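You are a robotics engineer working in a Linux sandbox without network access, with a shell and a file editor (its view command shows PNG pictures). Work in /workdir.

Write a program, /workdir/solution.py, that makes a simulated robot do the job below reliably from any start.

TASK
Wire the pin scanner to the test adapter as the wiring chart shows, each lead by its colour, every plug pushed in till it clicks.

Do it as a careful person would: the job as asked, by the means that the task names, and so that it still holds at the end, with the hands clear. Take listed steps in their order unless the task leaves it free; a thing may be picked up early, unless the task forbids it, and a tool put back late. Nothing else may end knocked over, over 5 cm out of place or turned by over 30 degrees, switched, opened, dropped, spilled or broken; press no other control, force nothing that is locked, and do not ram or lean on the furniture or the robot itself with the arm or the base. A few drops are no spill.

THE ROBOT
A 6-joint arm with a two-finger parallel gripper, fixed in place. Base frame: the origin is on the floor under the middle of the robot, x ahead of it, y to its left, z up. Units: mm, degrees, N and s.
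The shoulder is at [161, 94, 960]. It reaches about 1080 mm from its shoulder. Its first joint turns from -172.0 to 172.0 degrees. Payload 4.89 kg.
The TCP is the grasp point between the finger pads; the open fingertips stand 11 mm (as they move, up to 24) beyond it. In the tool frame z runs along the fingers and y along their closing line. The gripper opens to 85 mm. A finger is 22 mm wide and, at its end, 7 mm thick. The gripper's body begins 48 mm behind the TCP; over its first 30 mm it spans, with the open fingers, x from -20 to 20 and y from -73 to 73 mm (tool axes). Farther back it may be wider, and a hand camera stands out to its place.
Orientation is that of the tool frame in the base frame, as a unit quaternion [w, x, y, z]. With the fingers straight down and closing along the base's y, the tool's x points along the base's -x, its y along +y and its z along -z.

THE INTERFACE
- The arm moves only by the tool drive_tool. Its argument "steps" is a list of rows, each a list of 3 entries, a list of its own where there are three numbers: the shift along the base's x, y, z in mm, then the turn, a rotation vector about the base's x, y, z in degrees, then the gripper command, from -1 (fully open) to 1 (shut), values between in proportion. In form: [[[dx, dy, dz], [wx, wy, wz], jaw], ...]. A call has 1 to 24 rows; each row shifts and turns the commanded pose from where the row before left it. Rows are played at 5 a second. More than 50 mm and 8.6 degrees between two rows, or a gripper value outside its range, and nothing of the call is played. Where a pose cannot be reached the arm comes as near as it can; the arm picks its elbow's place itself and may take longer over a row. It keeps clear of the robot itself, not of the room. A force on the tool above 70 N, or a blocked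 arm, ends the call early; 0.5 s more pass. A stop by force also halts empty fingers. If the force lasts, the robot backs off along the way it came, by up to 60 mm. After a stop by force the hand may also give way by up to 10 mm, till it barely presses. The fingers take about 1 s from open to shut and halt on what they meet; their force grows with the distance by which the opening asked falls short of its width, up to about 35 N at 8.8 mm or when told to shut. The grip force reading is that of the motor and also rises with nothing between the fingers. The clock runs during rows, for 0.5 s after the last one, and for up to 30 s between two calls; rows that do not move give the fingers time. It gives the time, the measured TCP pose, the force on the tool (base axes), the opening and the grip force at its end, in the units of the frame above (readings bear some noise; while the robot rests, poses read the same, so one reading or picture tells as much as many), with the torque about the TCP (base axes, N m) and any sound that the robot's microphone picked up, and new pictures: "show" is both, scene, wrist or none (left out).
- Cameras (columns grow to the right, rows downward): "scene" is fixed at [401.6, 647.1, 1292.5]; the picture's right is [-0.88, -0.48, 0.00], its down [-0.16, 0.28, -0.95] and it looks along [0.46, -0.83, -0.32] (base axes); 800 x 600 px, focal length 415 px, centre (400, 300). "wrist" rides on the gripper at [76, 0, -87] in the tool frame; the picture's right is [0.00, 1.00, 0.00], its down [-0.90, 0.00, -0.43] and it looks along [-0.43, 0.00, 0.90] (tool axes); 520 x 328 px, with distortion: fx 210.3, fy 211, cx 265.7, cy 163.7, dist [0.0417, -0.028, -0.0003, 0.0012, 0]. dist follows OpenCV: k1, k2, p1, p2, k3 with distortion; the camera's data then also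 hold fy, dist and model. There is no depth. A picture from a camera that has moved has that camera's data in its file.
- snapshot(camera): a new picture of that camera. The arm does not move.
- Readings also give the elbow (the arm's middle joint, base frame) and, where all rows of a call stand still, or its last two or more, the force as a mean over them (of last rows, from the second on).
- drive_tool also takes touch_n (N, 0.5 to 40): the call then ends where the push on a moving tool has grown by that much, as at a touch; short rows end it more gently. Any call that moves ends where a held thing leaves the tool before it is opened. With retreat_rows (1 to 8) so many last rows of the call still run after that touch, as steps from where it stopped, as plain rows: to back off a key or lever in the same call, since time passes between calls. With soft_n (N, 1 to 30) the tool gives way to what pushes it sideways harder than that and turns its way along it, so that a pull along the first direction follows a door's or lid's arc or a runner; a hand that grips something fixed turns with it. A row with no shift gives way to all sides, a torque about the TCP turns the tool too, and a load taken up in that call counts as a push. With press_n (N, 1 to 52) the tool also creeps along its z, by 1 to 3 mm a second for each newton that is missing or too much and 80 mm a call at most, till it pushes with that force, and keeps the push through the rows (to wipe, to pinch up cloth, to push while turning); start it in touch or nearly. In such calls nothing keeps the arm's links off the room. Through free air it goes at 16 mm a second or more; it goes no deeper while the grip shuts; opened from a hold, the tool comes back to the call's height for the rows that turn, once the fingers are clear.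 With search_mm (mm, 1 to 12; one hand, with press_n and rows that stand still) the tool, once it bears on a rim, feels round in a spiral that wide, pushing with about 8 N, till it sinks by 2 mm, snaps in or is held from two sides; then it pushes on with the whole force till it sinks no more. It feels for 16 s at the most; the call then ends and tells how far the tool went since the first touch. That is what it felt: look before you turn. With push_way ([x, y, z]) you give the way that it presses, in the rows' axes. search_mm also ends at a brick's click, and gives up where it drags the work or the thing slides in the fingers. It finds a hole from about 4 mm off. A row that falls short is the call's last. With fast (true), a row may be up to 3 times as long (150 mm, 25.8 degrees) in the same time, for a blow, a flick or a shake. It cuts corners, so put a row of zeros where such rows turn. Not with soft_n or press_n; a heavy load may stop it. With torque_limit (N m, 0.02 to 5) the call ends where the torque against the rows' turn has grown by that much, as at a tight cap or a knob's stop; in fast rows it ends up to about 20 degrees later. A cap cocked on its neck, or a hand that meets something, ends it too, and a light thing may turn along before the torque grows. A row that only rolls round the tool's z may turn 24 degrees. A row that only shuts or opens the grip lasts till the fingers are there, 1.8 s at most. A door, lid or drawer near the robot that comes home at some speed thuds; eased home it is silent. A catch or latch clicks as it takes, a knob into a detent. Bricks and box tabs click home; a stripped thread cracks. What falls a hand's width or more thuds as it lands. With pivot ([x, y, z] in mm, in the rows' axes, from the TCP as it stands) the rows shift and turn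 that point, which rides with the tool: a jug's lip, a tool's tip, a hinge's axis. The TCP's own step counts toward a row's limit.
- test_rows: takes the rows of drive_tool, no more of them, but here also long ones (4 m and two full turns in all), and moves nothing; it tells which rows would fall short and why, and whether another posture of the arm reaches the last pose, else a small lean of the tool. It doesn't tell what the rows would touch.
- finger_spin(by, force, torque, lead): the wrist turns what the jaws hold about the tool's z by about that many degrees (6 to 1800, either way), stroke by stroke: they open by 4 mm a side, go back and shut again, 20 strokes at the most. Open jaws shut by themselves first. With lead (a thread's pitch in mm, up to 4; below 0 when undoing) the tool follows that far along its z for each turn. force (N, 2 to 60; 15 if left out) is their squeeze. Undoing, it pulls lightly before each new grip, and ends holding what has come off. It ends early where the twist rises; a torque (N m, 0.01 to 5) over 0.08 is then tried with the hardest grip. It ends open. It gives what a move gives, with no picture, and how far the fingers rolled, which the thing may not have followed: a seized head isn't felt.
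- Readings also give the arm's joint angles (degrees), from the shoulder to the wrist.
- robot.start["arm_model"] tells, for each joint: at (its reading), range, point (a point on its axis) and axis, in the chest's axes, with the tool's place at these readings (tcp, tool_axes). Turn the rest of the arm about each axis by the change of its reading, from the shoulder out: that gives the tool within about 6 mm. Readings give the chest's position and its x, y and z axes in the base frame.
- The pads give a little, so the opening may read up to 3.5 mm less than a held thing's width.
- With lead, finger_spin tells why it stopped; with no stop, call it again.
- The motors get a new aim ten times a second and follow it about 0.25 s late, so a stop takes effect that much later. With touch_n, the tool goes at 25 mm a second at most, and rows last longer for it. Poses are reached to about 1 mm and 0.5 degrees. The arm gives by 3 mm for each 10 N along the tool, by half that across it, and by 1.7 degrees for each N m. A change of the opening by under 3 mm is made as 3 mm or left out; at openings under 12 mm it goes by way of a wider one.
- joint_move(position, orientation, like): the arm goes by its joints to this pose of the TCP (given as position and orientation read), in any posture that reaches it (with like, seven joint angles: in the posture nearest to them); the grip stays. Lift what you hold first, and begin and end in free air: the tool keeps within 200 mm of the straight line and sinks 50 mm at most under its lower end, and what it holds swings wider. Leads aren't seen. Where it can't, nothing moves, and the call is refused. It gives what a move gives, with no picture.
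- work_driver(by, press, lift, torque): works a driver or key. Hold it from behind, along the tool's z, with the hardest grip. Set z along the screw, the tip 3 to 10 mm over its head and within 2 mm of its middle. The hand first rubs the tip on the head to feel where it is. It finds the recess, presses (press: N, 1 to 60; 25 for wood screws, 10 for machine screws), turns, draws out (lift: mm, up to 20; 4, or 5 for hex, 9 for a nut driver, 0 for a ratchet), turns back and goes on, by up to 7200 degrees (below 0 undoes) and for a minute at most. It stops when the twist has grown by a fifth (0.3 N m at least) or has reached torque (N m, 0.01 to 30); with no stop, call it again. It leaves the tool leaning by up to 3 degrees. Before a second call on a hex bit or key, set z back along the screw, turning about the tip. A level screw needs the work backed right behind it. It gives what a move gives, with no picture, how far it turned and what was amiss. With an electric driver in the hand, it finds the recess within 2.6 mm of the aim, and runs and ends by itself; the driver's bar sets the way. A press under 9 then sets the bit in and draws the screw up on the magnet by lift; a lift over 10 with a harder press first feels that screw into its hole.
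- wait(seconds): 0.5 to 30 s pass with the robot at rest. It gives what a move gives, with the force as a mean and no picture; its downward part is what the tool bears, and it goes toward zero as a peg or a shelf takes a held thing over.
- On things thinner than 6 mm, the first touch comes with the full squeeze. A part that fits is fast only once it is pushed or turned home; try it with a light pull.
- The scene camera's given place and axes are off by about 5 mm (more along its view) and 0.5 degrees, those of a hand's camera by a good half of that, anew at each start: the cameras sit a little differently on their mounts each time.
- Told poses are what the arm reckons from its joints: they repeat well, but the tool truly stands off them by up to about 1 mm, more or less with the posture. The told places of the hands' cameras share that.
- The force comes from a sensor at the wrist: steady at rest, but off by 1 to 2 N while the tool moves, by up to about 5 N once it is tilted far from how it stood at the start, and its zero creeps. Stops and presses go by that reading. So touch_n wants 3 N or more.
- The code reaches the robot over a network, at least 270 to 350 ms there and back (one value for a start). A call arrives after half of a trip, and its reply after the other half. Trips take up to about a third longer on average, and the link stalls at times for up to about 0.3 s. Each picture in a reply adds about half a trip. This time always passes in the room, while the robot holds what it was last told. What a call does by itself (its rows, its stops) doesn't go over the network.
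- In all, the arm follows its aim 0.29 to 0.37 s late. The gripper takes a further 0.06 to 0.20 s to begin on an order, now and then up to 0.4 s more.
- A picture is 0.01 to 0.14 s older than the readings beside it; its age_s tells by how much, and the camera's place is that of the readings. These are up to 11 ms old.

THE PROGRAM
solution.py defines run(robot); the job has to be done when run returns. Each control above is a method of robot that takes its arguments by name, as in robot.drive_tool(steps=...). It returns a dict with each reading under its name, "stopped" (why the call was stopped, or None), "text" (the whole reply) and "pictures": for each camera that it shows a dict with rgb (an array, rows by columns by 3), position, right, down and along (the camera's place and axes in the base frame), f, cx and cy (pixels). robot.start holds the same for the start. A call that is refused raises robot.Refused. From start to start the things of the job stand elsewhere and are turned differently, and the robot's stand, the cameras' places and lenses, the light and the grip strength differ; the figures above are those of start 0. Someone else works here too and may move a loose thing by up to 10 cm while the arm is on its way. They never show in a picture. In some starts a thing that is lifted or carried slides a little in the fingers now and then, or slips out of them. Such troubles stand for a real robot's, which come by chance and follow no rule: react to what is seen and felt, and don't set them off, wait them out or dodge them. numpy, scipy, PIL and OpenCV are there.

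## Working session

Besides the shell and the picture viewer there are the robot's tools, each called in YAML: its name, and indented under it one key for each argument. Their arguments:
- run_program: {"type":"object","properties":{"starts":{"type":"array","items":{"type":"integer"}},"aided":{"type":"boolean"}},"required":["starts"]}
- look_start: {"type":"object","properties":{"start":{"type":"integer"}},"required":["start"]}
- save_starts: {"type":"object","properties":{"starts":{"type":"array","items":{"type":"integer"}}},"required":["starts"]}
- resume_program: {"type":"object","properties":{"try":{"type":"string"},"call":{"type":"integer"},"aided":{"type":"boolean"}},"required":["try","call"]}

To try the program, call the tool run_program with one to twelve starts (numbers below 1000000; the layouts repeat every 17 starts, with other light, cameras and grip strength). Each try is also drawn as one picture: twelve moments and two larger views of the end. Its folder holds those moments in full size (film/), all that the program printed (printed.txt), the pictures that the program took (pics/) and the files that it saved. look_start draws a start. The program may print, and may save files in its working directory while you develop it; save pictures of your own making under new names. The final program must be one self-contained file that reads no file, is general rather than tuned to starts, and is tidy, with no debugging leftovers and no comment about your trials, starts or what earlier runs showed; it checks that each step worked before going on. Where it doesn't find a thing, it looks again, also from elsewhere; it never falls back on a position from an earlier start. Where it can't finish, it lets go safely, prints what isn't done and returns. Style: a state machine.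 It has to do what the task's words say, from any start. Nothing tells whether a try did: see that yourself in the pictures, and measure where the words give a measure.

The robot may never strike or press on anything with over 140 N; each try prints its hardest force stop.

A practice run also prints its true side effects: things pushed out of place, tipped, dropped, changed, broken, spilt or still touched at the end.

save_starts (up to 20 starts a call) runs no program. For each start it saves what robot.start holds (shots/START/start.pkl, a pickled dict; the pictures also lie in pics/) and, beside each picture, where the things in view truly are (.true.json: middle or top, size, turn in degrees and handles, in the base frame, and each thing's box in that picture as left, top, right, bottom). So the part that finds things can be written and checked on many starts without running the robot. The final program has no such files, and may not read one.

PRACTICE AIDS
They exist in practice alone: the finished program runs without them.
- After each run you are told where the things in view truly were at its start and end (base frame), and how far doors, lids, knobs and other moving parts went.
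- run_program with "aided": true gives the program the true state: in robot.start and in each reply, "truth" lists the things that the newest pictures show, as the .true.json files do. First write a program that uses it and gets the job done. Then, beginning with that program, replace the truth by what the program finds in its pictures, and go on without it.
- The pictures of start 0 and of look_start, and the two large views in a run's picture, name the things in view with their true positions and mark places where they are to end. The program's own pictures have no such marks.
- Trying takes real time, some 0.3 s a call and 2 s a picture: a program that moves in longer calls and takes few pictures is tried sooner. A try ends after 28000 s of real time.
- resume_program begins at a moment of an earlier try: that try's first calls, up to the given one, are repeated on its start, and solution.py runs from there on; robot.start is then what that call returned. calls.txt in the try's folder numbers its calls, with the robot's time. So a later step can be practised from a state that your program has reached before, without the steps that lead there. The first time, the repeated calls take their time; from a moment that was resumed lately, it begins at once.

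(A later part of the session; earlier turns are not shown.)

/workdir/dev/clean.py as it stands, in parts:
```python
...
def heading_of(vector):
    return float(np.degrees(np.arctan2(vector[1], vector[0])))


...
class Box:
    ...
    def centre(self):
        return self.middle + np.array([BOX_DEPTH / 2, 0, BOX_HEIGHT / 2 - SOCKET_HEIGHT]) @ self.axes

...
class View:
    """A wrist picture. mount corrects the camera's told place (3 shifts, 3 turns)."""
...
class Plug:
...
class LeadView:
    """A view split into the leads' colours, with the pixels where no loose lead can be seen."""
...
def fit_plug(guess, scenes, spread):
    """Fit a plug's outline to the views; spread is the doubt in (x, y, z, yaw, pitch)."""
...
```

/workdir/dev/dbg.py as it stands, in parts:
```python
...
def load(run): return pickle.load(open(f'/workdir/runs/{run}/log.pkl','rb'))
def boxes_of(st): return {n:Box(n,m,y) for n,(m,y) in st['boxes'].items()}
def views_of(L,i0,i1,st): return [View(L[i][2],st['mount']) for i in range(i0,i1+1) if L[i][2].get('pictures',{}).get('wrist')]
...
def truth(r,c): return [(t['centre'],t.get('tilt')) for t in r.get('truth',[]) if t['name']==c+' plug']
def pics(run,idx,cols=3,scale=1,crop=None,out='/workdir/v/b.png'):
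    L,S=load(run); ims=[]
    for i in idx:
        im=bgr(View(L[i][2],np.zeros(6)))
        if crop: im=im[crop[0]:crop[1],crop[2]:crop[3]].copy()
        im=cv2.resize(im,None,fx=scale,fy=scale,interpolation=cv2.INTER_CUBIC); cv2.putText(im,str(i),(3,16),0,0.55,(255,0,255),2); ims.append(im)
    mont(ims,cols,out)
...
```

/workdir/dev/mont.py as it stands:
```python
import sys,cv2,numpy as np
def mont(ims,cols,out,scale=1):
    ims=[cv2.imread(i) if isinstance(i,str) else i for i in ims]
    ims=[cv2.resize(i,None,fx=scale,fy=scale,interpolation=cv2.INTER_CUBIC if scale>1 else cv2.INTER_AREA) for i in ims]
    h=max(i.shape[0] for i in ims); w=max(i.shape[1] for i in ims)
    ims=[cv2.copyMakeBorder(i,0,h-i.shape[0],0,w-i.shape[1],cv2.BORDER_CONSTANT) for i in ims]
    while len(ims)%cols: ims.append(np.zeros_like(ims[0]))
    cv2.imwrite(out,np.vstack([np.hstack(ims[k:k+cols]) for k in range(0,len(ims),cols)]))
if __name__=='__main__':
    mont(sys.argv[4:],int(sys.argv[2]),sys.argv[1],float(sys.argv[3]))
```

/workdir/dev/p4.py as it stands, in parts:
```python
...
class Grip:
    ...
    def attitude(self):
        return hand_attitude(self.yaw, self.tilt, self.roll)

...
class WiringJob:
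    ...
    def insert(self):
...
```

View /workdir/v/a.png

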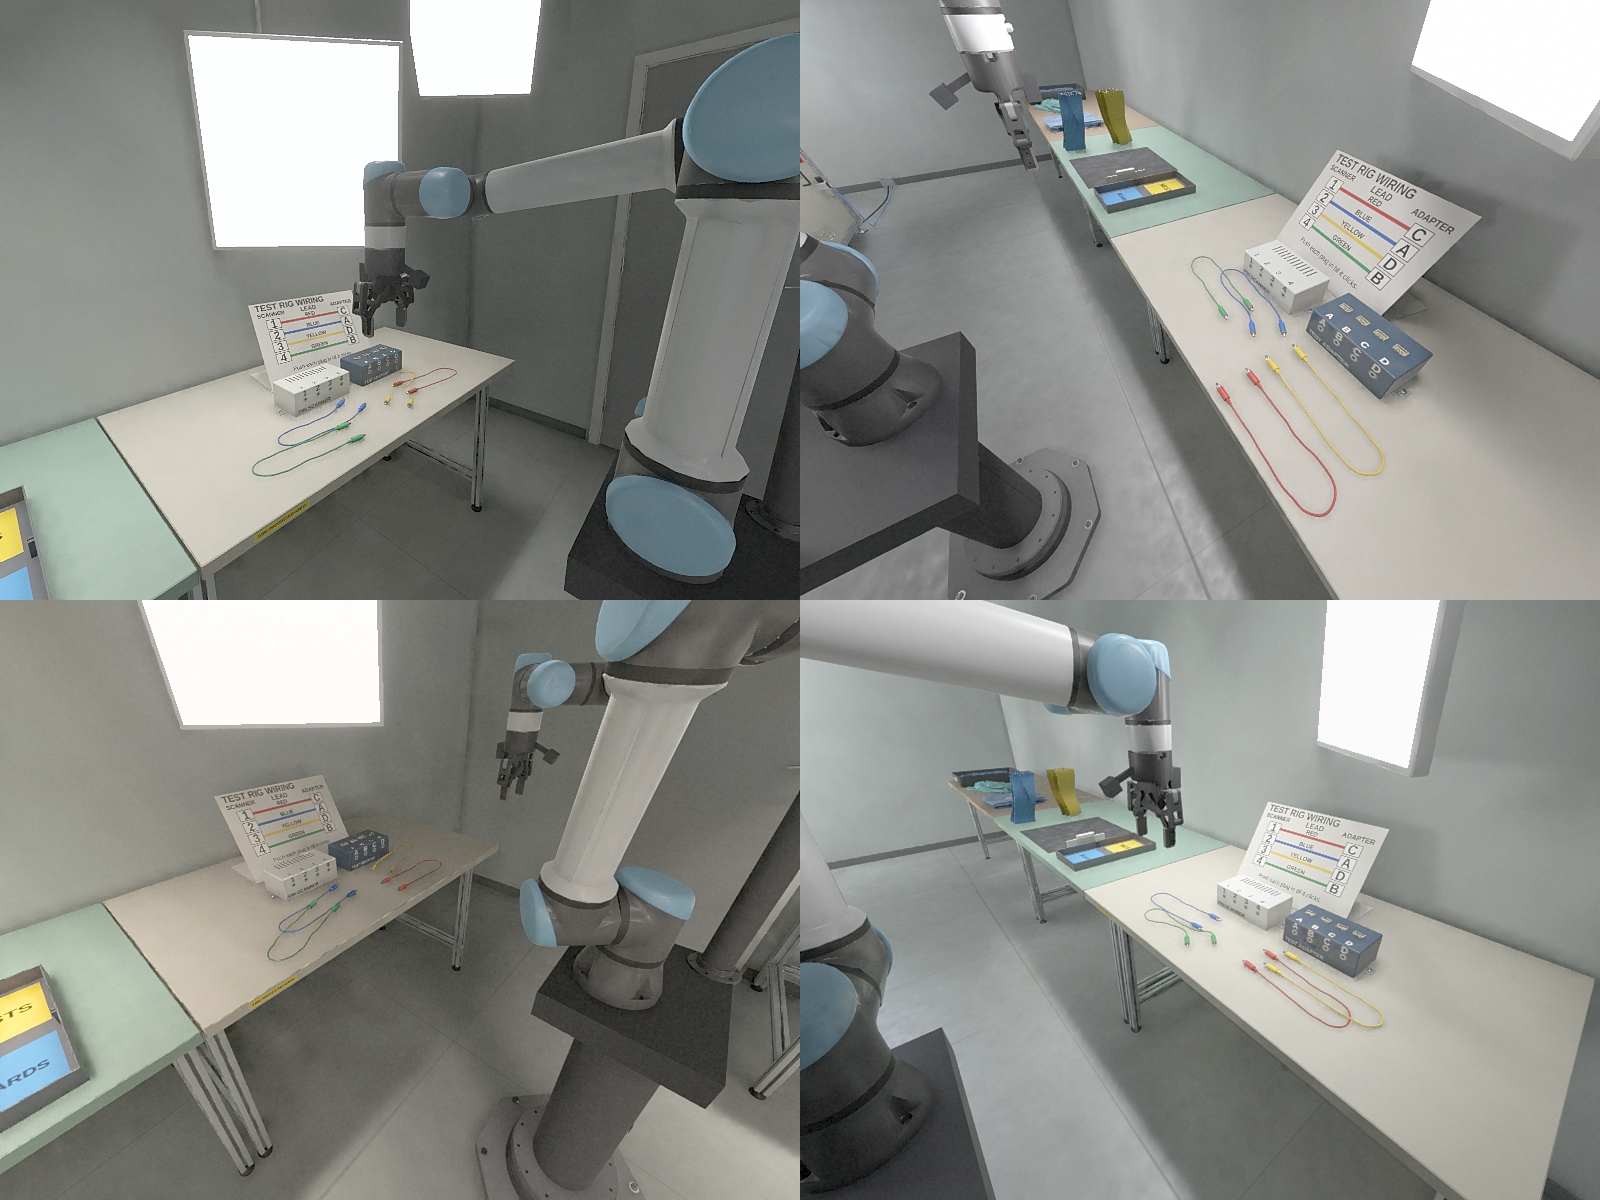

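```bash
cd /workdir; python3 - <<'E'
import sys; sys.path.insert(0,'/workdir/dev')
from dbg import *
L,S=load('008_start8')
for i in (78,80,83,87,89,92,93): print(i,L[i][2]['t'],L[i][2]['position'],truth(L[i][2],'green'),[t.get('corners') for t in L[i][2].get('truth',[]) if t['name']=='green lead'])
pics('008_start8',[80,83,87,89,92,93],3,0.9)
print(L[0][2]['arm_model'])
E
python3 dev/dbg.py 008_start3 0 16; grep -v "force on the tool changed" runs/008_start3/trace.txt | grep -E "survey|carry|#" | cut -c1-190 | sed 's/stopped in row 10: it sank and bears again, or is held from two sides;/sank/'
```

```text
78 211.0 [851.9, 30.5, 901.3] [([689.0, 73.0, 747.0], 90), ([759.0, 60.0, 747.0], 90)] [[[746.0, 301.0, 742.0], [693.0, 96.0, 747.0], [764.0, 84.0, 747.0], [791.0, 297.0, 742.0]]]
80 223.4 [760.5, 63.9, 804.5] [([689.0, 73.0, 747.0], 90), ([759.0, 60.0, 747.0], 90)] [[[746.0, 301.0, 742.0], [693.0, 96.0, 747.0], [764.0, 84.0, 747.0], [791.0, 297.0, 742.0]]]
83 230.1 [760.2, 65.0, 765.8] [([688.0, 73.0, 747.0], 90), ([759.0, 60.0, 747.0], 90)] [[[746.0, 301.0, 742.0], [693.0, 97.0, 747.0], [764.0, 84.0, 747.0], [791.0, 297.0, 742.0]]]
87 239.3 [856.1, -56.7, 804.5] [([653.0, 25.0, 488.0], 10), ([861.0, -57.0, 786.0], 90)] [[[614.0, 36.0, 728.0], [612.0, 34.0, 706.0], [837.0, -57.0, 786.0], [837.0, -57.0, 786.0]]]
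89 246.2 [879.6, -57.7, 805.6] [([620.0, 16.0, 500.0], 4), ([883.0, -58.0, 786.0], 86)] [[[607.0, 25.0, 716.0], [606.0, 23.0, 683.0], [859.0, -58.0, 788.0], [859.0, -58.0, 788.0]]]
92 251.4 [852.4, 30.6, 901.3] [([610.0, 16.0, 500.0], 2), ([883.0, -57.0, 785.0], 89)] [[[607.0, 24.0, 712.0], [605.0, 22.0, 683.0], [859.0, -57.0, 786.0], [859.0, -57.0, 786.0]]]
93 253.5 [752.4, -50.1, 901.7] [([610.0, 16.0, 500.0], 2), ([883.0, -57.0, 785.0], 89)] [[[607.0, 24.0, 712.0], [605.0, 22.0, 683.0], [859.0, -57.0, 786.0], [859.0, -57.0, 786.0]]]
{'at': [0.7, -2.91, 0.0, 100.56, 97.64, 90.0, 0.71], 'range': [[-170.0, 170.0], [-95.0, 112.0], [0.0, 0.0], [2.0, 164.0], [-66.0, 273.0], [-170.0, 170.0], [-175.0, 175.0]], 'point': [[60.0, 0.0, 0.0], [58.3, 138.0, 0.0], [58.3, 138.0, 0.0], [38.3, 6.7, 424.5], [426.8, 11.5, 372.3], [425.3, 138.5, 372.3], [525.2, 139.7, 272.3]], 'axis': [[0.0, 0.0, 1.0], [-0.0122, 0.9999, 0.0], [0.0, 0.0, 0.0], [-0.0122, 0.9999, 0.0], [0.0122, -0.9999, 0.0], [-0.9999, -0.0122, 0.0], [0.0, 0.0, -1.0]], 'slides': [False, False, False, False, False, False, False], 'tcp': [525.2, 139.7, 130.3], 'tool_axes': [[-1.0, 0.0002, 0.0], [0.0002, 1.0, 0.0], [0.0, 0.0, -1.0]]}
41s [10-13] cpu 3.8 survey->GRASP n=8 ('blue', 'scanner') at [ 806. -167.  747.] yaw -118 pitch -0 m 0.02 FIRM d=6 roll 0 op 22.0
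68s [19-22] cpu 0.1 carry->INSERT slid 1.9 m 0.03
     # 24 heard snap | sank | [8.8, -0.4, 1.6] [824.2, -18.2, 806.2] [-0.8, 0.0, -1.2] 14.0
88s [27-30] cpu 8.8 survey->GRASP n=7 ('yellow', 'adapter') at [ 791. -245.  746.] yaw 85 pitch -1 m 0.02 FIRM d=0 roll 0 op 22.0
118s [36-39] cpu 0.2 carry->INSERT slid 0.6 m 0.04
     # 41 heard snap | sank | [8.1, 0.0, 1.7] [829.4, -367.9, 806.0] [-2.3, -1.1, 1.2] 14.0
138s [44-47] cpu 8.8 survey->GRASP n=6 ('green', 'scanner') at [782. -61. 747.] yaw -96 pitch 0 m 0.02 FIRM d=0 roll 0 op 22.0
169s [53-56] cpu 0.1 carry->INSERT slid 1.3 m 0.06
     # 58 heard snap | sank | [8.1, -0.4, 1.3] [829.3, -108.1, 805.3] [-2.0, 0.3, -0.4] 14.0
190s [61-64] cpu 5.8 survey->GRASP n=5 ('yellow', 'scanner') at [ 721. -281.  746.] yaw 79 pitch -2 m 0.02 FIRM d=0 roll 0 op 22.0
217s [70-73] cpu 0.1 carry->INSERT slid -0.1 m 0.02
     # 75 heard snap | sank | [8.4, -0.1, 1.7] [830.7, -62.8, 805.8] [-1.1, 0.9, 0.1] 14.0
236s [78-81] cpu 5.8 survey->GRASP n=4 ('green', 'adapter') at [704. -63. 746.] yaw -72 pitch 1 m 0.03 LIGHT d=8 roll 0 op 20.0
276s [93-96] cpu 4.7 survey->GRASP n=4 ('green', 'adapter') at [660. -83. 746.] yaw -78 pitch 1 m 0.02 FIRM d=0 roll 0 op 22.0
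303s [102-105] cpu 0.1 carry->INSERT slid 0.5 m 0.05
     # 107 heard snap | sank | [8.6, 0.1, 1.5] [830.3, -277.6, 805.8] [-2.6, -0.7, 2.5] 13.6
322s [110-113] cpu 2.0 survey->GRASP n=3 ('blue', 'adapter') at [ 756. -169.  746.] yaw -52 pitch 2 m 0.02 FIRM d=0 roll 0 op 22.0
344s [119-122] cpu 0.1 carry->INSERT slid 1.7 m 0.06
     # 124 heard snap | sank | [8.5, -0.4, 1.9] [830.2, -233.0, 806.0] [-2.6, -0.1, 0.3] 14.0
364s [127-130] cpu 1.2 survey->GRASP n=2 ('red', 'scanner') at [ 593. -246.  744.] yaw 91 pitch 0 m 0.02 FIRM d=0 roll 0 op 22.0
387s [136-139] cpu 0.1 carry->INSERT slid -1.2 m 0.03
     # 141 heard snap | sank | [8.3, -0.2, 1.6] [831.2, 26.9, 805.8] [-1.8, 0.2, 0.4] 14.0
408s [144-147] cpu 2.3 survey->GRASP n=1 ('red', 'adapter') at [ 678. -265.  746.] yaw -24 pitch 2 m 0.11 CABLE d=151 roll 0.0 op 14.0
444s [158-161] cpu 1.8 survey->GRASP n=1 ('red', 'adapter') at [ 640. -240.  746.] yaw -59 pitch 2 m 0.06 LIGHT d=0 roll 18 op 20.0
     # 173 heard thud | None | None [802.3, -321.2, 900.9] [-0.5, 0.2, -0.3] 22.8
483s [173-176] cpu 2.6 survey->GRASP n=1 ('red', 'adapter') at [ 770. -188.  748.] yaw -34 pitch -4 m 0.01 FIRM d=0 roll 0 op 22.0
505s [182-185] cpu 0.2 carry->INSERT slid 2.2 m 0.05
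     # 187 heard None | sank | [5.1, 0.7, 3.1] [826.0, -322.2, 808.7] [-1.3, -0.5, 0.3] 14.0
     # 190 heard None | sank | [2.7, 0.3, 1.5] [825.1, -322.6, 807.5] [-1.8, 0.4, 2.1] 14.0
     # 193 heard None | sank | [5.0, 0.1, 4.8] [825.1, -322.9, 806.6] [-0.9, 0.3, -0.9] 14.0
574s [202-205] cpu 3.4 survey->GRASP n=1 ('red', 'adapter') at [ 805. -143.  747.] yaw -12 pitch -13 m 0.01 LIGHT d=0 roll 9 op 20.0
610s [217-220] cpu 3.9 survey->GRASP n=1 ('red', 'adapter') at [ 762. -170.  747.] yaw -13 pitch -4 m 0.01 FIRM d=0 roll 0 op 22.0
633s [226-229] cpu 0.2 carry->INSERT slid 2.2 m 0.05
     # 231 heard None | sank | [3.9, 0.8, 2.5] [824.2, -321.9, 808.1] [-0.9, 0.3, 0.2] 14.0
     # 234 heard None | sank | [4.0, 0.3, 1.6] [824.1, -322.3, 807.2] [-2.0, 0.8, 1.7] 14.0
     # 237 heard None | sank | [6.2, -0.5, 4.1] [825.0, -322.7, 806.4] [-1.2, 0.4, 0.5] 14.0
703s [246-249] cpu 3.4 survey->GRASP n=1 ('red', 'adapter') at [ 873. -166.  748.] yaw -4 pitch 5 m 0.03 CABLE d=55 roll 0.0 op 14.0
738s [260-263] cpu 2.9 survey->GRASP n=1 ('red', 'adapter') at [ 789. -163.  747.] yaw -2 pitch 1 m 0.01 FIRM d=0 roll 0 op 22.0
761s [269-272] cpu 0.1 carry->INSERT slid 1.8 m 0.03
     # 274 heard None | None | [3.1, 0.2, -0.1] [824.6, -322.6, 804.1] [-7.4, 6.6, 1.2] 14.0
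     # 277 heard snap | sank | [10.6, -0.5, -1.6] [829.8, -323.1, 806.2] [-1.7, 1.7, -0.4] 14.0
793s [280-279] cpu 0.0 survey->CHECK 
```

View /workdir/v/b.png

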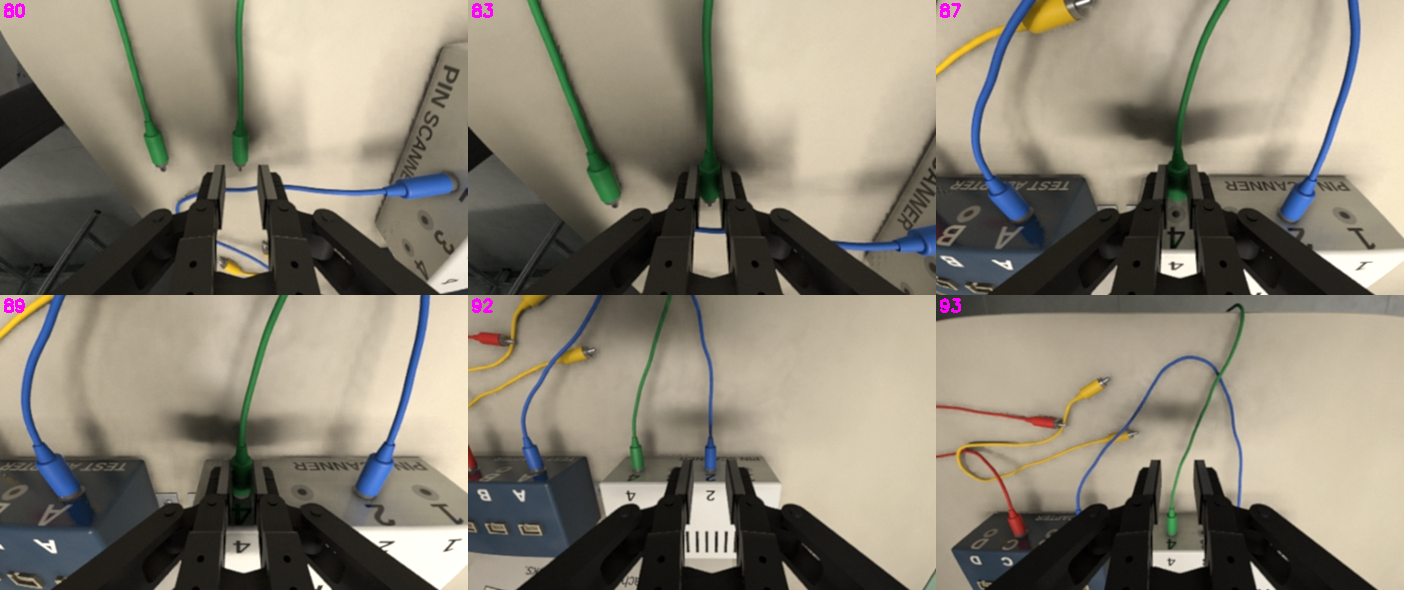

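View /workdir/v/a.png

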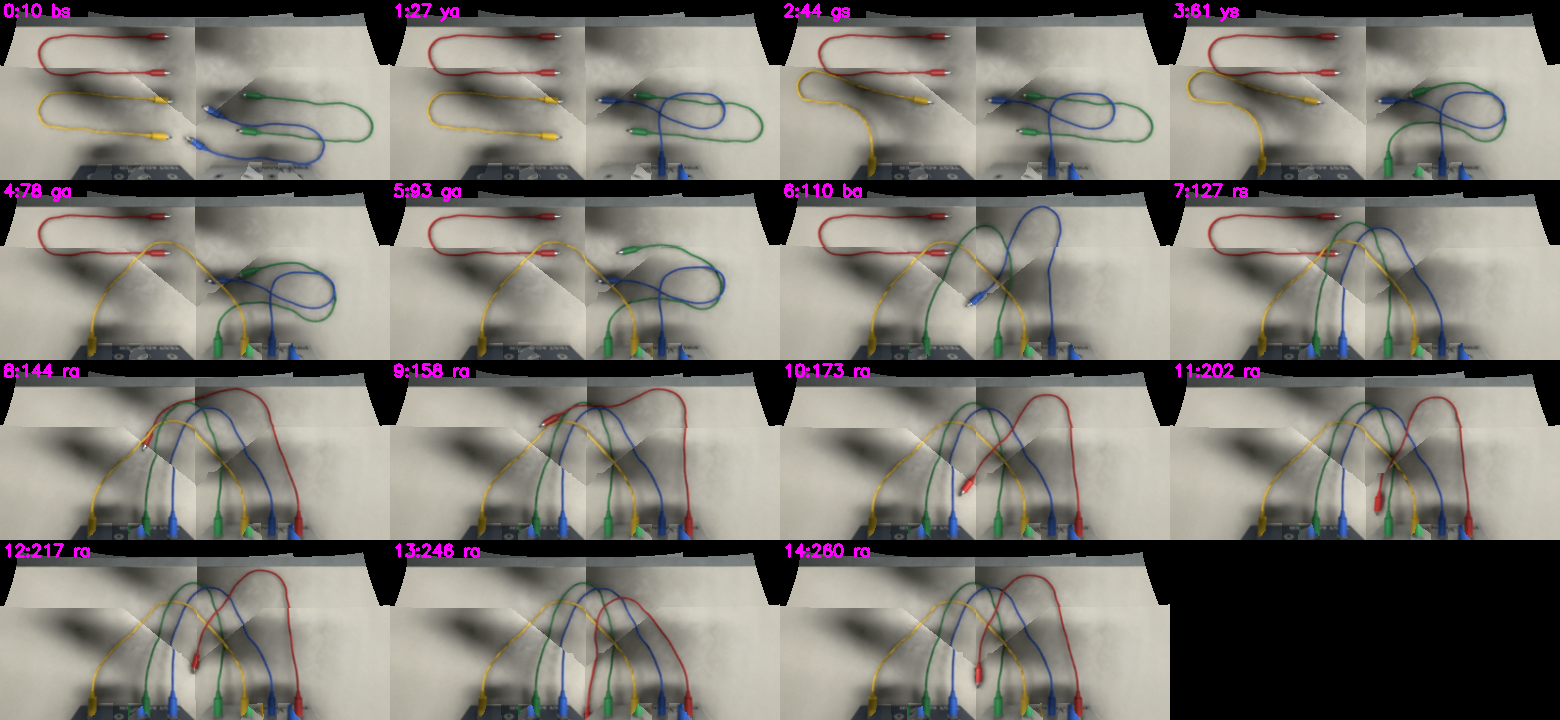

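```bash
cd /workdir; cat > dev/t8.py <<'E'
import sys; sys.path.insert(0,'/workdir/dev')
from dbg import *
for run in ('008_start8','008_start3','008_start0'):
    L,S=load(run)
    for k,(name,i0,i1,st) in enumerate(S):
        if name!='carry': continue
        c=st['end'][0]; g0,g1=S[k-1][1:3]; s0,s1=S[k-2][1:3]; B=boxes_of(st)
        out=f'{run[-2:]} {c[0]}'
        v=View(L[g1][2],st['mount']); c0=v.tcp+v.attitude.apply(st['in_hand']); yaw=heading_of(-v.attitude.apply([1,0,0]))
        T=min(truth(L[g0+1][2],c),key=lambda t:np.linalg.norm(t[0]-c0))
        sc=[LeadView(x,B.values()) for x in views_of(L,s0,g0+1,st)]
        p=fit_plug(Plug(c,c0,yaw),sc,np.array([10,10,5,15,20]))
        out+=f' | before true {T[1]-90:3d} z{T[0][2]:.0f} fit {p.pitch:5.1f} z{p.centre[2]:.1f}'
        for i in (g1,i1):
            v=View(L[i][2],st['mount']); c0=v.tcp+v.attitude.apply(st['in_hand'])+[0,0,1]; yaw=heading_of(-v.attitude.apply([1,0,0]))
            T=min(truth(L[i][2],c),key=lambda t:np.linalg.norm(t[0]-c0))
            g=Plug(c,c0,yaw)
            p=fit_plug(g,[LeadView(v)],np.array([5,5,0.2,3,20]))
            out+=f' | true {T[1]-90:3d} a{(T[0]-c0)@g.axis-1:5.1f} z{T[0][2]-c0[2]:4.1f} fit {p.pitch:5.1f} a{(p.centre-c0)@g.axis:5.1f} m{p.misfit:.2f}'
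        print(out)
E
python3 dev/t8.py
```

```text
t8 b | before true   0 z747 fit   1.1 z747.1 | true   0 a  0.3 z-0.2 fit  -2.7 a -1.6 m0.01 | true   0 a  0.5 z-0.5 fit  -0.6 a  0.8 m0.02
t8 b | before true   0 z747 fit   0.7 z746.5 | true   0 a  0.3 z-0.2 fit  -1.0 a -1.0 m0.01 | true  -1 a  0.4 z-0.3 fit  -0.3 a  0.9 m0.03
t8 r | before true   0 z747 fit   0.7 z746.3 | true   0 a -1.2 z-0.2 fit   4.9 a -2.8 m0.03 | true   0 a -1.2 z 0.2 fit   0.7 a -1.4 m0.03
t8 g | before true   0 z747 fit   1.0 z747.1 | true   0 a  0.4 z-0.2 fit  -0.1 a -0.7 m0.01 | true   0 a  0.0 z 0.1 fit  -2.7 a  0.6 m0.02
t8 y | before true   0 z747 fit   0.6 z746.9 | true   0 a  0.3 z-0.2 fit   9.9 a -2.1 m0.03 | true   0 a  0.1 z-0.6 fit  -2.1 a  0.7 m0.02
t8 r | before true   0 z747 fit  -0.5 z746.7 | true   0 a -1.2 z-0.2 fit   2.1 a -2.7 m0.01 | true  -1 a -1.1 z 0.2 fit  -3.5 a -0.9 m0.02
t8 y | before true -11 z749 fit  -6.3 z748.4 | true -12 a -0.5 z 1.8 fit  -4.0 a  0.0 m0.02 | true -12 a  0.3 z 2.2 fit  -7.1 a  2.6 m0.03
t8 y | before true -14 z750 fit -10.7 z749.0 | true -14 a -1.0 z 2.8 fit  -5.2 a -0.8 m0.04 | true -14 a -1.0 z 3.1 fit  -7.9 a  2.0 m0.03
t8 y | before true  -6 z748 fit  -5.8 z747.4 | true  -6 a  0.7 z 0.8 fit   3.1 a -0.1 m0.02 | true  -6 a  1.0 z 0.9 fit  -5.3 a  2.8 m0.03
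t8 y | before true  -1 z747 fit  -1.0 z745.8 | true  -1 a  0.8 z-0.2 fit   7.8 a -1.7 m0.02 | true  -1 a  0.1 z 0.2 fit  -1.7 a  0.9 m0.03
t3 b | before true   0 z747 fit   0.2 z746.5 | true   0 a  0.5 z-0.2 fit  -1.5 a -1.6 m0.04 | true   0 a  0.4 z 0.1 fit  -2.3 a  0.9 m0.03
t3 y | before true   0 z747 fit  -0.2 z746.4 | true   0 a  0.4 z-0.2 fit   3.8 a -1.8 m0.02 | true   0 a  0.1 z-0.2 fit  -0.2 a -0.4 m0.04
t3 g | before true   0 z747 fit   0.2 z746.5 | true   1 a  0.0 z-0.2 fit  -2.0 a -1.2 m0.07 | true   1 a  0.4 z 0.2 fit  -2.4 a  0.5 m0.06
t3 y | before true   0 z747 fit  -1.4 z746.0 | true   0 a  0.5 z-0.2 fit   5.4 a -2.3 m0.02 | true   0 a -0.6 z-0.4 fit  -2.9 a -1.0 m0.02
t3 g | before true   0 z747 fit   0.8 z745.9 | true   0 a  0.3 z-0.2 fit  -3.6 a -1.6 m0.02 | true   0 a -0.3 z-0.9 fit  -2.7 a -0.4 m0.05
t3 b | before true   0 z747 fit   1.9 z746.5 | true   0 a -0.2 z-0.2 fit   0.2 a -1.0 m0.01 | true  -1 a  0.7 z-0.4 fit   1.9 a  0.6 m0.06
t3 r | before true   0 z747 fit   2.6 z745.1 | true   0 a -1.1 z-0.2 fit   2.5 a -2.9 m0.02 | true   0 a -1.2 z-0.5 fit  -4.0 a -2.0 m0.03
t3 r | before true  -6 z748 fit  -4.8 z747.6 | true  -6 a -0.1 z 0.8 fit  -3.7 a -0.5 m0.01 | true  -7 a  1.0 z 1.4 fit  -7.0 a  1.4 m0.05
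t3 r | before true  -5 z748 fit  -4.5 z747.3 | true  -5 a  0.5 z 0.8 fit   0.1 a -0.3 m0.04 | true  -5 a  1.1 z 0.4 fit  -5.1 a  1.5 m0.04
t3 r | before true   0 z747 fit   0.6 z746.3 | true   0 a  0.7 z-0.2 fit   3.1 a -1.1 m0.04 | true   0 a  0.7 z-0.5 fit  -0.5 a  0.8 m0.03
t0 y | before true   0 z747 fit  -0.1 z745.7 | true   0 a  0.8 z 0.2 fit   0.0 a -1.5 m0.03 | true   1 a  0.8 z 0.6 fit   0.8 a -0.3 m0.03
t0 b | before true   0 z747 fit   0.0 z746.7 | true   0 a -0.5 z 0.2 fit  -1.1 a -0.7 m0.01 | true   0 a  0.6 z 0.4 fit   0.1 a  0.1 m0.01
t0 y | before true   0 z747 fit  -1.2 z745.5 | true   0 a  0.7 z 0.2 fit  -0.4 a -1.5 m0.04 | true   0 a  0.3 z-0.2 fit  -1.0 a -0.7 m0.01
t0 r | before true   0 z747 fit   1.4 z745.1 | true   0 a  1.0 z 0.2 fit  -0.7 a -1.9 m0.04 | true   0 a  0.5 z 0.5 fit  -0.7 a -0.7 m0.03
t0 g | before true   0 z747 fit   1.2 z745.7 | true   0 a -0.9 z 0.2 fit  -2.7 a -1.6 m0.01 | true   0 a  0.3 z 0.5 fit  -0.7 a -0.4 m0.02
t0 b | before true   0 z747 fit   0.3 z746.0 | true   0 a -0.7 z 0.2 fit  -1.5 a -1.5 m0.02 | true   4 a  0.4 z-0.2 fit   3.1 a -0.7 m0.03
t0 g | before true   0 z747 fit  -0.2 z746.0 | true   0 a -0.1 z 0.2 fit  -1.4 a -1.0 m0.01 | true   0 a  1.0 z 0.2 fit  -0.1 a -0.2 m0.04
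t0 r | before true   0 z747 fit   0.9 z745.1 | true   0 a  0.7 z 0.2 fit  -1.0 a -1.8 m0.01 | true   0 a -0.5 z 0.4 fit  -1.7 a -1.3 m0.02
```

```bash
cd /workdir; cut -c1-170 runs/003_start0/printed.txt | grep -v "^  " | head -32; echo; cut -c1-170 runs/004_start0/printed.txt | head -50;  python3 - <<'E'
import sys; sys.path.insert(0,'/workdir/dev')
from dbg import *
L,S=load('008_start8'); print(L[38][2]['text']); print(L[38][2]['t']-L[37][2]['t'])
E
```

```text
touch14 {'stopped': "stopped in row 2: the force on the tool changed by as much as was asked; the commanded pose now lies on the row's line, as far along as the tool got"
w {'t': 11.3, 'position': [800.3, -150.7, 766.1], 'ft_force': [0.0, 0.3, 0.3], 'mean force': [0.09, 0.2, 0.25], 'ft_torque': [-0.05, 0.02, -0.01], 'grip_width': 14.4, 'fi
touch30 {'stopped': "stopped in row 12: the force on the tool changed by as much as was asked; the commanded pose now lies on the row's line, as far along as the tool got
w {'t': 17.8, 'position': [799.7, -149.2, 765.6], 'ft_force': [-0.3, 0.1, 0.4], 'mean force': [-0.26, -0.13, 0.33], 'ft_torque': [0.01, -0.03, 0.01], 'grip_width': 30.4, 
above {'t': 23.1, 'position': [777.9, -38.5, 795.8], 'ft_force': [-0.1, -0.4, -0.4], 'mean force': [-0.12, -0.23, -0.2], 'ft_torque': [0.06, -0.05, -0.01], 'grip_width': 
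down {'t': 25.5, 'position': [778.3, -39.3, 767.9], 'ft_force': [0.0, -0.1, 0.2], 'ft_torque': [0.02, -0.03, 0.01], 'grip_width': 30.1, 'finger_force': 0.0}
shut {'t': 27.8, 'position': [778.3, -39.2, 768.0], 'ft_force': [-0.1, -0.1, 0.1], 'mean force': [-0.08, -0.18, 0.05], 'ft_torque': [0.02, -0.03, 0.0], 'grip_width': 14.1
lift {'t': 30.2, 'position': [778.3, -39.0, 817.7], 'ft_force': [0.3, -0.2, -0.8], 'mean force': [-0.04, -0.26, -0.67], 'ft_torque': [0.01, 0.01, -0.04], 'grip_width': 14
pre {'t': 34.6, 'position': [843.2, -67.3, 815.9], 'ft_force': [-0.3, 0.6, -0.2], 'mean force': [-0.12, 0.39, -0.34], 'ft_torque': [-0.07, -0.04, -0.04], 'grip_width': 14
pre {'t': 37.0, 'position': [862.5, -68.2, 803.4], 'ft_force': [-0.3, 0.6, -0.1], 'mean force': [-0.06, 0.55, -0.11], 'ft_torque': [-0.09, -0.05, -0.02], 'grip_width': 14
in {'t': 38.7, 'position': [863.6, -68.5, 803.1], 'ft_force': [-0.1, 0.5, -0.2], 'mean force': [-0.01, 0.47, -0.15], 'ft_torque': [-0.04, -0.03, -0.04], 'grip_width': 14.
in {'t': 40.3, 'position': [864.7, -67.9, 803.1], 'ft_force': [0.0, 0.6, -0.1], 'mean force': [-0.12, 0.59, -0.01], 'ft_torque': [-0.08, 0.0, -0.03], 'grip_width': 14.1, 
in {'t': 41.9, 'position': [865.7, -68.5, 803.1], 'ft_force': [-0.4, 0.3, 0.1], 'mean force': [-0.4, 0.36, -0.03], 'ft_torque': [-0.02, -0.05, -0.02], 'grip_width': 14.1,
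in {'t': 43.6, 'position': [866.6, -67.8, 803.2], 'ft_force': [-0.3, 0.4, 0.0], 'mean force': [-0.16, 0.43, -0.04], 'ft_torque': [-0.04, -0.04, -0.01], 'grip_width': 14.1
in {'t': 45.2, 'position': [866.8, -67.9, 803.4], 'ft_force': [-4.5, 1.3, 0.7], 'mean force': [-3.75, 1.09, 0.67], 'ft_torque': [-0.05, 0.0, 0.0], 'grip_width': 14.1, 'fi
in {'t': 47.0, 'position': [866.8, -67.9, 803.4], 'ft_force': [-4.6, 1.4, 0.8], 'mean force': [-4.36, 1.25, 0.73], 'ft_torque': [-0.06, -0.01, -0.02], 'grip_width': 14.1,
in {'t': 48.6, 'position': [866.9, -67.9, 803.5], 'ft_force': [-7.6, 0.5, 0.7], 'mean force': [-7.73, 0.53, 0.93], 'ft_torque': [-0.05, 0.1, -0.02], 'grip_width': 14.1, '
in {'t': 50.2, 'position': [867.0, -67.9, 803.6], 'ft_force': [-12.1, 1.0, 1.7], 'mean force': [-12.06, 1.18, 1.67], 'ft_torque': [0.0, 0.19, 0.02], 'grip_width': 14.1, '
in {'t': 51.8, 'position': [867.1, -67.9, 803.6], 'ft_force': [-15.1, 0.4, 2.0], 'mean force': [-15.12, 0.46, 1.95], 'ft_torque': [-0.05, 0.28, -0.01], 'grip_width': 14.1
in {'t': 53.4, 'position': [867.6, -68.0, 803.5], 'ft_force': [-19.0, 1.1, 1.9], 'mean force': [-18.92, 0.85, 1.96], 'ft_torque': [-0.07, 0.35, 0.0], 'grip_width': 14.1, 
in {'t': 55.2, 'position': [867.8, -68.2, 802.6], 'ft_force': [-21.2, -0.2, 1.4], 'mean force': [-20.9, 0.09, 1.66], 'ft_torque': [-0.02, 0.38, -0.02], 'grip_width': 14.1
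in {'t': 56.8, 'position': [867.8, -68.2, 802.6], 'ft_force': [-21.0, -0.3, 1.6], 'mean force': [-21.12, -0.1, 1.52], 'ft_torque': [-0.01, 0.39, -0.02], 'grip_width': 14.
in {'t': 58.5, 'position': [868.6, -68.2, 801.9], 'ft_force': [-23.4, 0.6, 0.2], 'mean force': [-23.59, 0.56, 0.3], 'ft_torque': [-0.05, 0.47, 0.01], 'grip_width': 14.1, 
in {'t': 60.1, 'position': [868.9, -68.2, 801.4], 'ft_force': [-25.1, 1.1, -0.4], 'mean force': [-24.67, 1.18, 0.04], 'ft_torque': [-0.1, 0.45, -0.01], 'grip_width': 14.1
in {'t': 61.7, 'position': [869.4, -67.9, 801.0], 'ft_force': [-26.2, 0.2, -0.7], 'mean force': [-26.05, 0.25, -0.85], 'ft_torque': [-0.1, 0.51, -0.04], 'grip_width': 14.
in {'t': 63.5, 'position': [870.7, -68.3, 800.5], 'ft_force': [-26.8, 1.5, -1.0], 'mean force': [-26.96, 1.54, -0.87], 'ft_torque': [-0.05, 0.49, 0.02], 'grip_width': 14.
in {'t': 65.0, 'position': [874.8, -68.5, 802.2], 'ft_force': [-16.5, 0.4, -0.2], 'mean force': [-22.2, 0.92, -0.64], 'ft_torque': [-0.04, 0.27, -0.02], 'grip_width': 14.
in {'t': 66.7, 'position': [874.9, -68.4, 802.2], 'ft_force': [-17.5, -0.5, 0.5], 'mean force': [-17.55, -0.65, 0.38], 'ft_torque': [-0.1, 0.24, -0.05], 'grip_width': 14.
in {'t': 68.3, 'position': [875.3, -68.4, 802.3], 'ft_force': [-20.4, 0.1, 1.6], 'mean force': [-20.49, 0.08, 1.47], 'ft_torque': [-0.08, 0.32, -0.03], 'grip_width': 14.1
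in {'t': 70.0, 'position': [875.5, -68.4, 802.4], 'ft_force': [-23.3, -0.9, 1.9], 'mean force': [-23.3, -0.7, 2.01], 'ft_torque': [-0.06, 0.36, -0.04], 'grip_width': 14.1
w {'t': 71.7, 'position': [875.6, -68.4, 802.4], 'ft_force': [-23.3, -0.8, 1.9], 'mean force': [-23.25, -0.77, 2.04], 'ft_torque': [-0.09, 0.33, -0.05], 'grip_width': 14.
open {'t': 74.3, 'position': [875.7, -68.5, 801.4], 'ft_force': [0.0, 0.2, -0.1], 'mean force': [-0.13, 0.28, 0.01], 'ft_torque': [-0.04, -0.01, -0.01], 'grip_width': 27.

pre 38.7 [863.9, -68.6, 805.6] F [-0.13, 0.25, -0.46] T [0.0, -0.06, -0.03] w 14.1 {}
    [([871.0, -68.0, 784.0], 90), ([858.0, -70.0, 747.0], 90)]
in 40.5 [864.9, -67.9, 805.6] F [-0.26, 0.25, -0.35] T [-0.02, -0.05, -0.03] w 14.1 {}
in 42.1 [866.3, -68.3, 805.7] F [-0.45, 0.19, -0.25] T [0.01, -0.08, -0.02] w 14.1 {}
in 43.8 [866.8, -68.4, 805.9] F [-1.66, -0.99, 0.35] T [-0.13, -0.07, -0.1] w 14.1 {}
in 45.4 [867.8, -68.5, 806.0] F [-2.14, -0.13, 0.14] T [-0.01, 0.01, -0.01] w 14.1 {}
in 47.0 [868.1, -68.5, 806.0] F [-2.87, -0.49, -0.02] T [-0.06, 0.0, -0.05] w 14.1 {}
in 48.6 [869.2, -68.7, 806.0] F [-5.01, 0.02, 0.14] T [-0.01, 0.05, -0.01] w 14.1 {}
in 50.2 [869.7, -68.7, 806.0] F [-6.41, 0.16, 0.48] T [0.02, 0.08, 0.0] w 14.1 {}
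in 51.8 [870.0, -68.5, 806.1] F [-7.48, 0.16, 0.64] T [-0.01, 0.12, 0.0] w 14.1 {}
in 53.4 [871.0, -68.5, 806.0] F [-7.73, -1.1, 0.61] T [0.0, 0.12, -0.02] w 14.1 {}
in 55.0 [871.4, -68.5, 806.0] F [-9.55, -1.29, 0.62] T [0.04, 0.12, -0.02] w 14.1 {}
in 56.6 [872.0, -68.6, 806.1] F [-11.23, 0.07, 0.93] T [0.01, 0.21, -0.02] w 14.1 {}
in 58.3 [872.5, -68.6, 806.1] F [-14.33, 0.08, 1.27] T [0.01, 0.26, -0.01] w 14.1 {}
in 59.9 [872.9, -68.4, 806.2] F [-15.23, 0.2, 1.2] T [0.01, 0.26, -0.01] w 14.1 {}
in 61.4 [876.3, -68.6, 806.1] F [-8.56, -0.06, -0.61] T [-0.03, 0.05, -0.01] w 14.1 {'heard': 'snap'}
in 63.0 [876.7, -68.6, 806.1] F [-10.86, -0.2, 0.1] T [-0.05, 0.1, -0.05] w 14.1 {}
in 64.6 [876.8, -68.7, 806.2] F [-13.26, 1.37, 0.81] T [-0.02, 0.11, -0.01] w 14.1 {}
in 66.2 [876.8, -68.6, 806.2] F [-15.79, 0.6, 1.36] T [-0.02, 0.19, -0.04] w 14.1 {}
in 67.8 [876.6, -68.6, 805.9] F [-18.25, -0.41, 1.93] T [-0.04, 0.21, -0.06] w 14.1 {}
in 69.5 [876.8, -68.6, 805.8] F [-22.05, 0.36, 2.61] T [-0.03, 0.35, -0.05] w 14.1 {}
in 71.1 [877.9, -68.5, 805.6] F [-22.59, 0.08, 2.56] T [-0.04, 0.33, -0.05] w 14.1 {}
in 72.7 [879.2, -68.5, 804.6] F [-22.2, 1.09, 1.41] T [-0.07, 0.41, -0.06] w 14.1 {}
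in 74.3 [879.2, -68.5, 804.7] F [-22.69, 0.74, 1.48] T [-0.08, 0.42, -0.06] w 14.1 {}
w 76.0 [879.2, -68.5, 804.7] F [-22.68, 0.78, 1.47] T [-0.06, 0.43, -0.07] w 14.1 {}
    [([883.0, -68.0, 785.0], 90), ([858.0, -70.0, 747.0], 90)]
out 77.8 [879.2, -68.5, 804.7] F [-22.62, 0.76, 1.43] T [-0.07, 0.43, -0.06] w 14.1 {}
out 79.4 [879.2, -68.5, 804.6] F [-19.49, 1.61, 1.16] T [-0.07, 0.38, -0.06] w 14.1 {}
out 81.0 [879.1, -68.5, 804.5] F [-14.46, 0.68, 0.63] T [-0.09, 0.3, -0.07] w 14.1 {}
out 82.6 [879.0, -68.6, 804.5] F [-11.57, 1.54, 0.22] T [-0.07, 0.25, -0.05] w 14.1 {}
out 84.2 [879.0, -68.5, 804.4] F [-7.79, 0.73, -0.66] T [-0.07, 0.19, -0.05] w 14.1 {}
out 85.7 [879.0, -68.5, 804.4] F [-7.59, 0.92, -0.76] T [-0.07, 0.18, -0.05] w 14.1 {}
out 87.3 [878.9, -68.5, 804.4] F [-3.33, 0.04, -1.69] T [-0.12, 0.1, -0.08] w 14.1 {}
out 88.9 [878.8, -68.5, 804.3] F [-0.52, 0.63, -2.68] T [-0.11, 0.09, -0.06] w 14.1 {}
out 90.5 [878.7, -68.5, 804.3] F [4.12, -0.35, -3.89] T [-0.1, -0.01, -0.08] w 14.1 {}
out 92.1 [878.3, -68.4, 804.3] F [6.98, 0.47, -4.33] T [-0.11, -0.05, -0.05] w 14.1 {}
out 93.8 [877.4, -68.3, 804.4] F [7.65, -0.58, -4.25] T [-0.05, -0.04, -0.04] w 14.1 {}
out 95.3 [877.3, -68.3, 804.5] F [7.5, -0.56, -4.16] T [-0.08, -0.06, -0.05] w 14.1 {}
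out 96.9 [875.9, -68.6, 804.3] F [7.86, -0.59, -4.66] T [-0.06, -0.03, -0.06] w 14.1 {}
out 98.5 [874.7, -68.4, 804.5] F [7.86, -0.85, -4.34] T [-0.03, -0.03, -0.04] w 14.1 {}
out 100.0 [870.6, -68.6, 804.8] F [-0.6, -1.13, -2.8] T [0.02, 0.14, -0.05] w 14.1 {'heard': 'pop'}
out 101.6 [870.6, -68.6, 804.9] F [-0.77, -0.74, -3.2] T [0.02, 0.14, -0.02] w 14.1 {}
out 103.2 [869.1, -68.4, 805.0] F [-0.57, -1.19, -3.22] T [0.01, 0.14, -0.04] w 14.1 {}
out 104.8 [868.7, -68.7, 805.5] F [0.24, 0.18, -0.37] T [-0.04, 0.03, -0.02] w 14.1 {}
out 106.5 [867.4, -68.1, 805.4] F [0.28, 0.26, -0.31] T [-0.06, 0.04, -0.02] w 14.1 {}
out 108.1 [866.5, -68.7, 805.3] F [0.02, 0.29, -0.27] T [-0.02, -0.01, 0.0] w 14.1 {}
out 109.7 [865.0, -68.2, 805.3] F [0.36, 0.28, -0.46] T [-0.03, 0.04, -0.02] w 14.1 {}
out 111.3 [864.2, -68.8, 805.3] F [0.5, 0.09, -0.38] T [0.03, 0.09, 0.0] w 14.1 {}
w 112.9 [864.2, -68.8, 805.2] F [0.5, 0.03, -0.37] T [0.01, 0.04, -0.01] w 14.1 {}
    [([869.0, -68.0, 786.0], 89), ([858.0, -70.0, 747.0], 90)]
t: 108.2
position: [879.9, 32.6, 805.6]
orientation: [0.047, 0.004, 0.999, -0.006]
ft_force: [-1.4, -1.0, -0.3]
mean force: [-7.3, -1.19, -0.57]
ft_torque: [-0.03, 0.06, -0.01]
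grip_width: 14.0
finger_force: 22.3
joint angles: [-7.1, 52.9, 0.0, 64.4, 122.7, 90.0, -6.7]
elbow: [397.1, -34.9, 1216.9]
joints allow a turn about the tool's z of: [180.0, -160.0]
the tool went since the first touch: [8.6, 0.2, 1.6]
chest position: [-0.2, 0.2, 960.0]
chest axes: [[1.0, 0.0, 0.0001], [0.0, 1.0, 0.0], [-0.0001, 0.0, 1.0]]
heard: snap
stopped in row 10: it sank and bears again, or is held from two sides; the commanded pose is now the measured one
5.200000000000003
```

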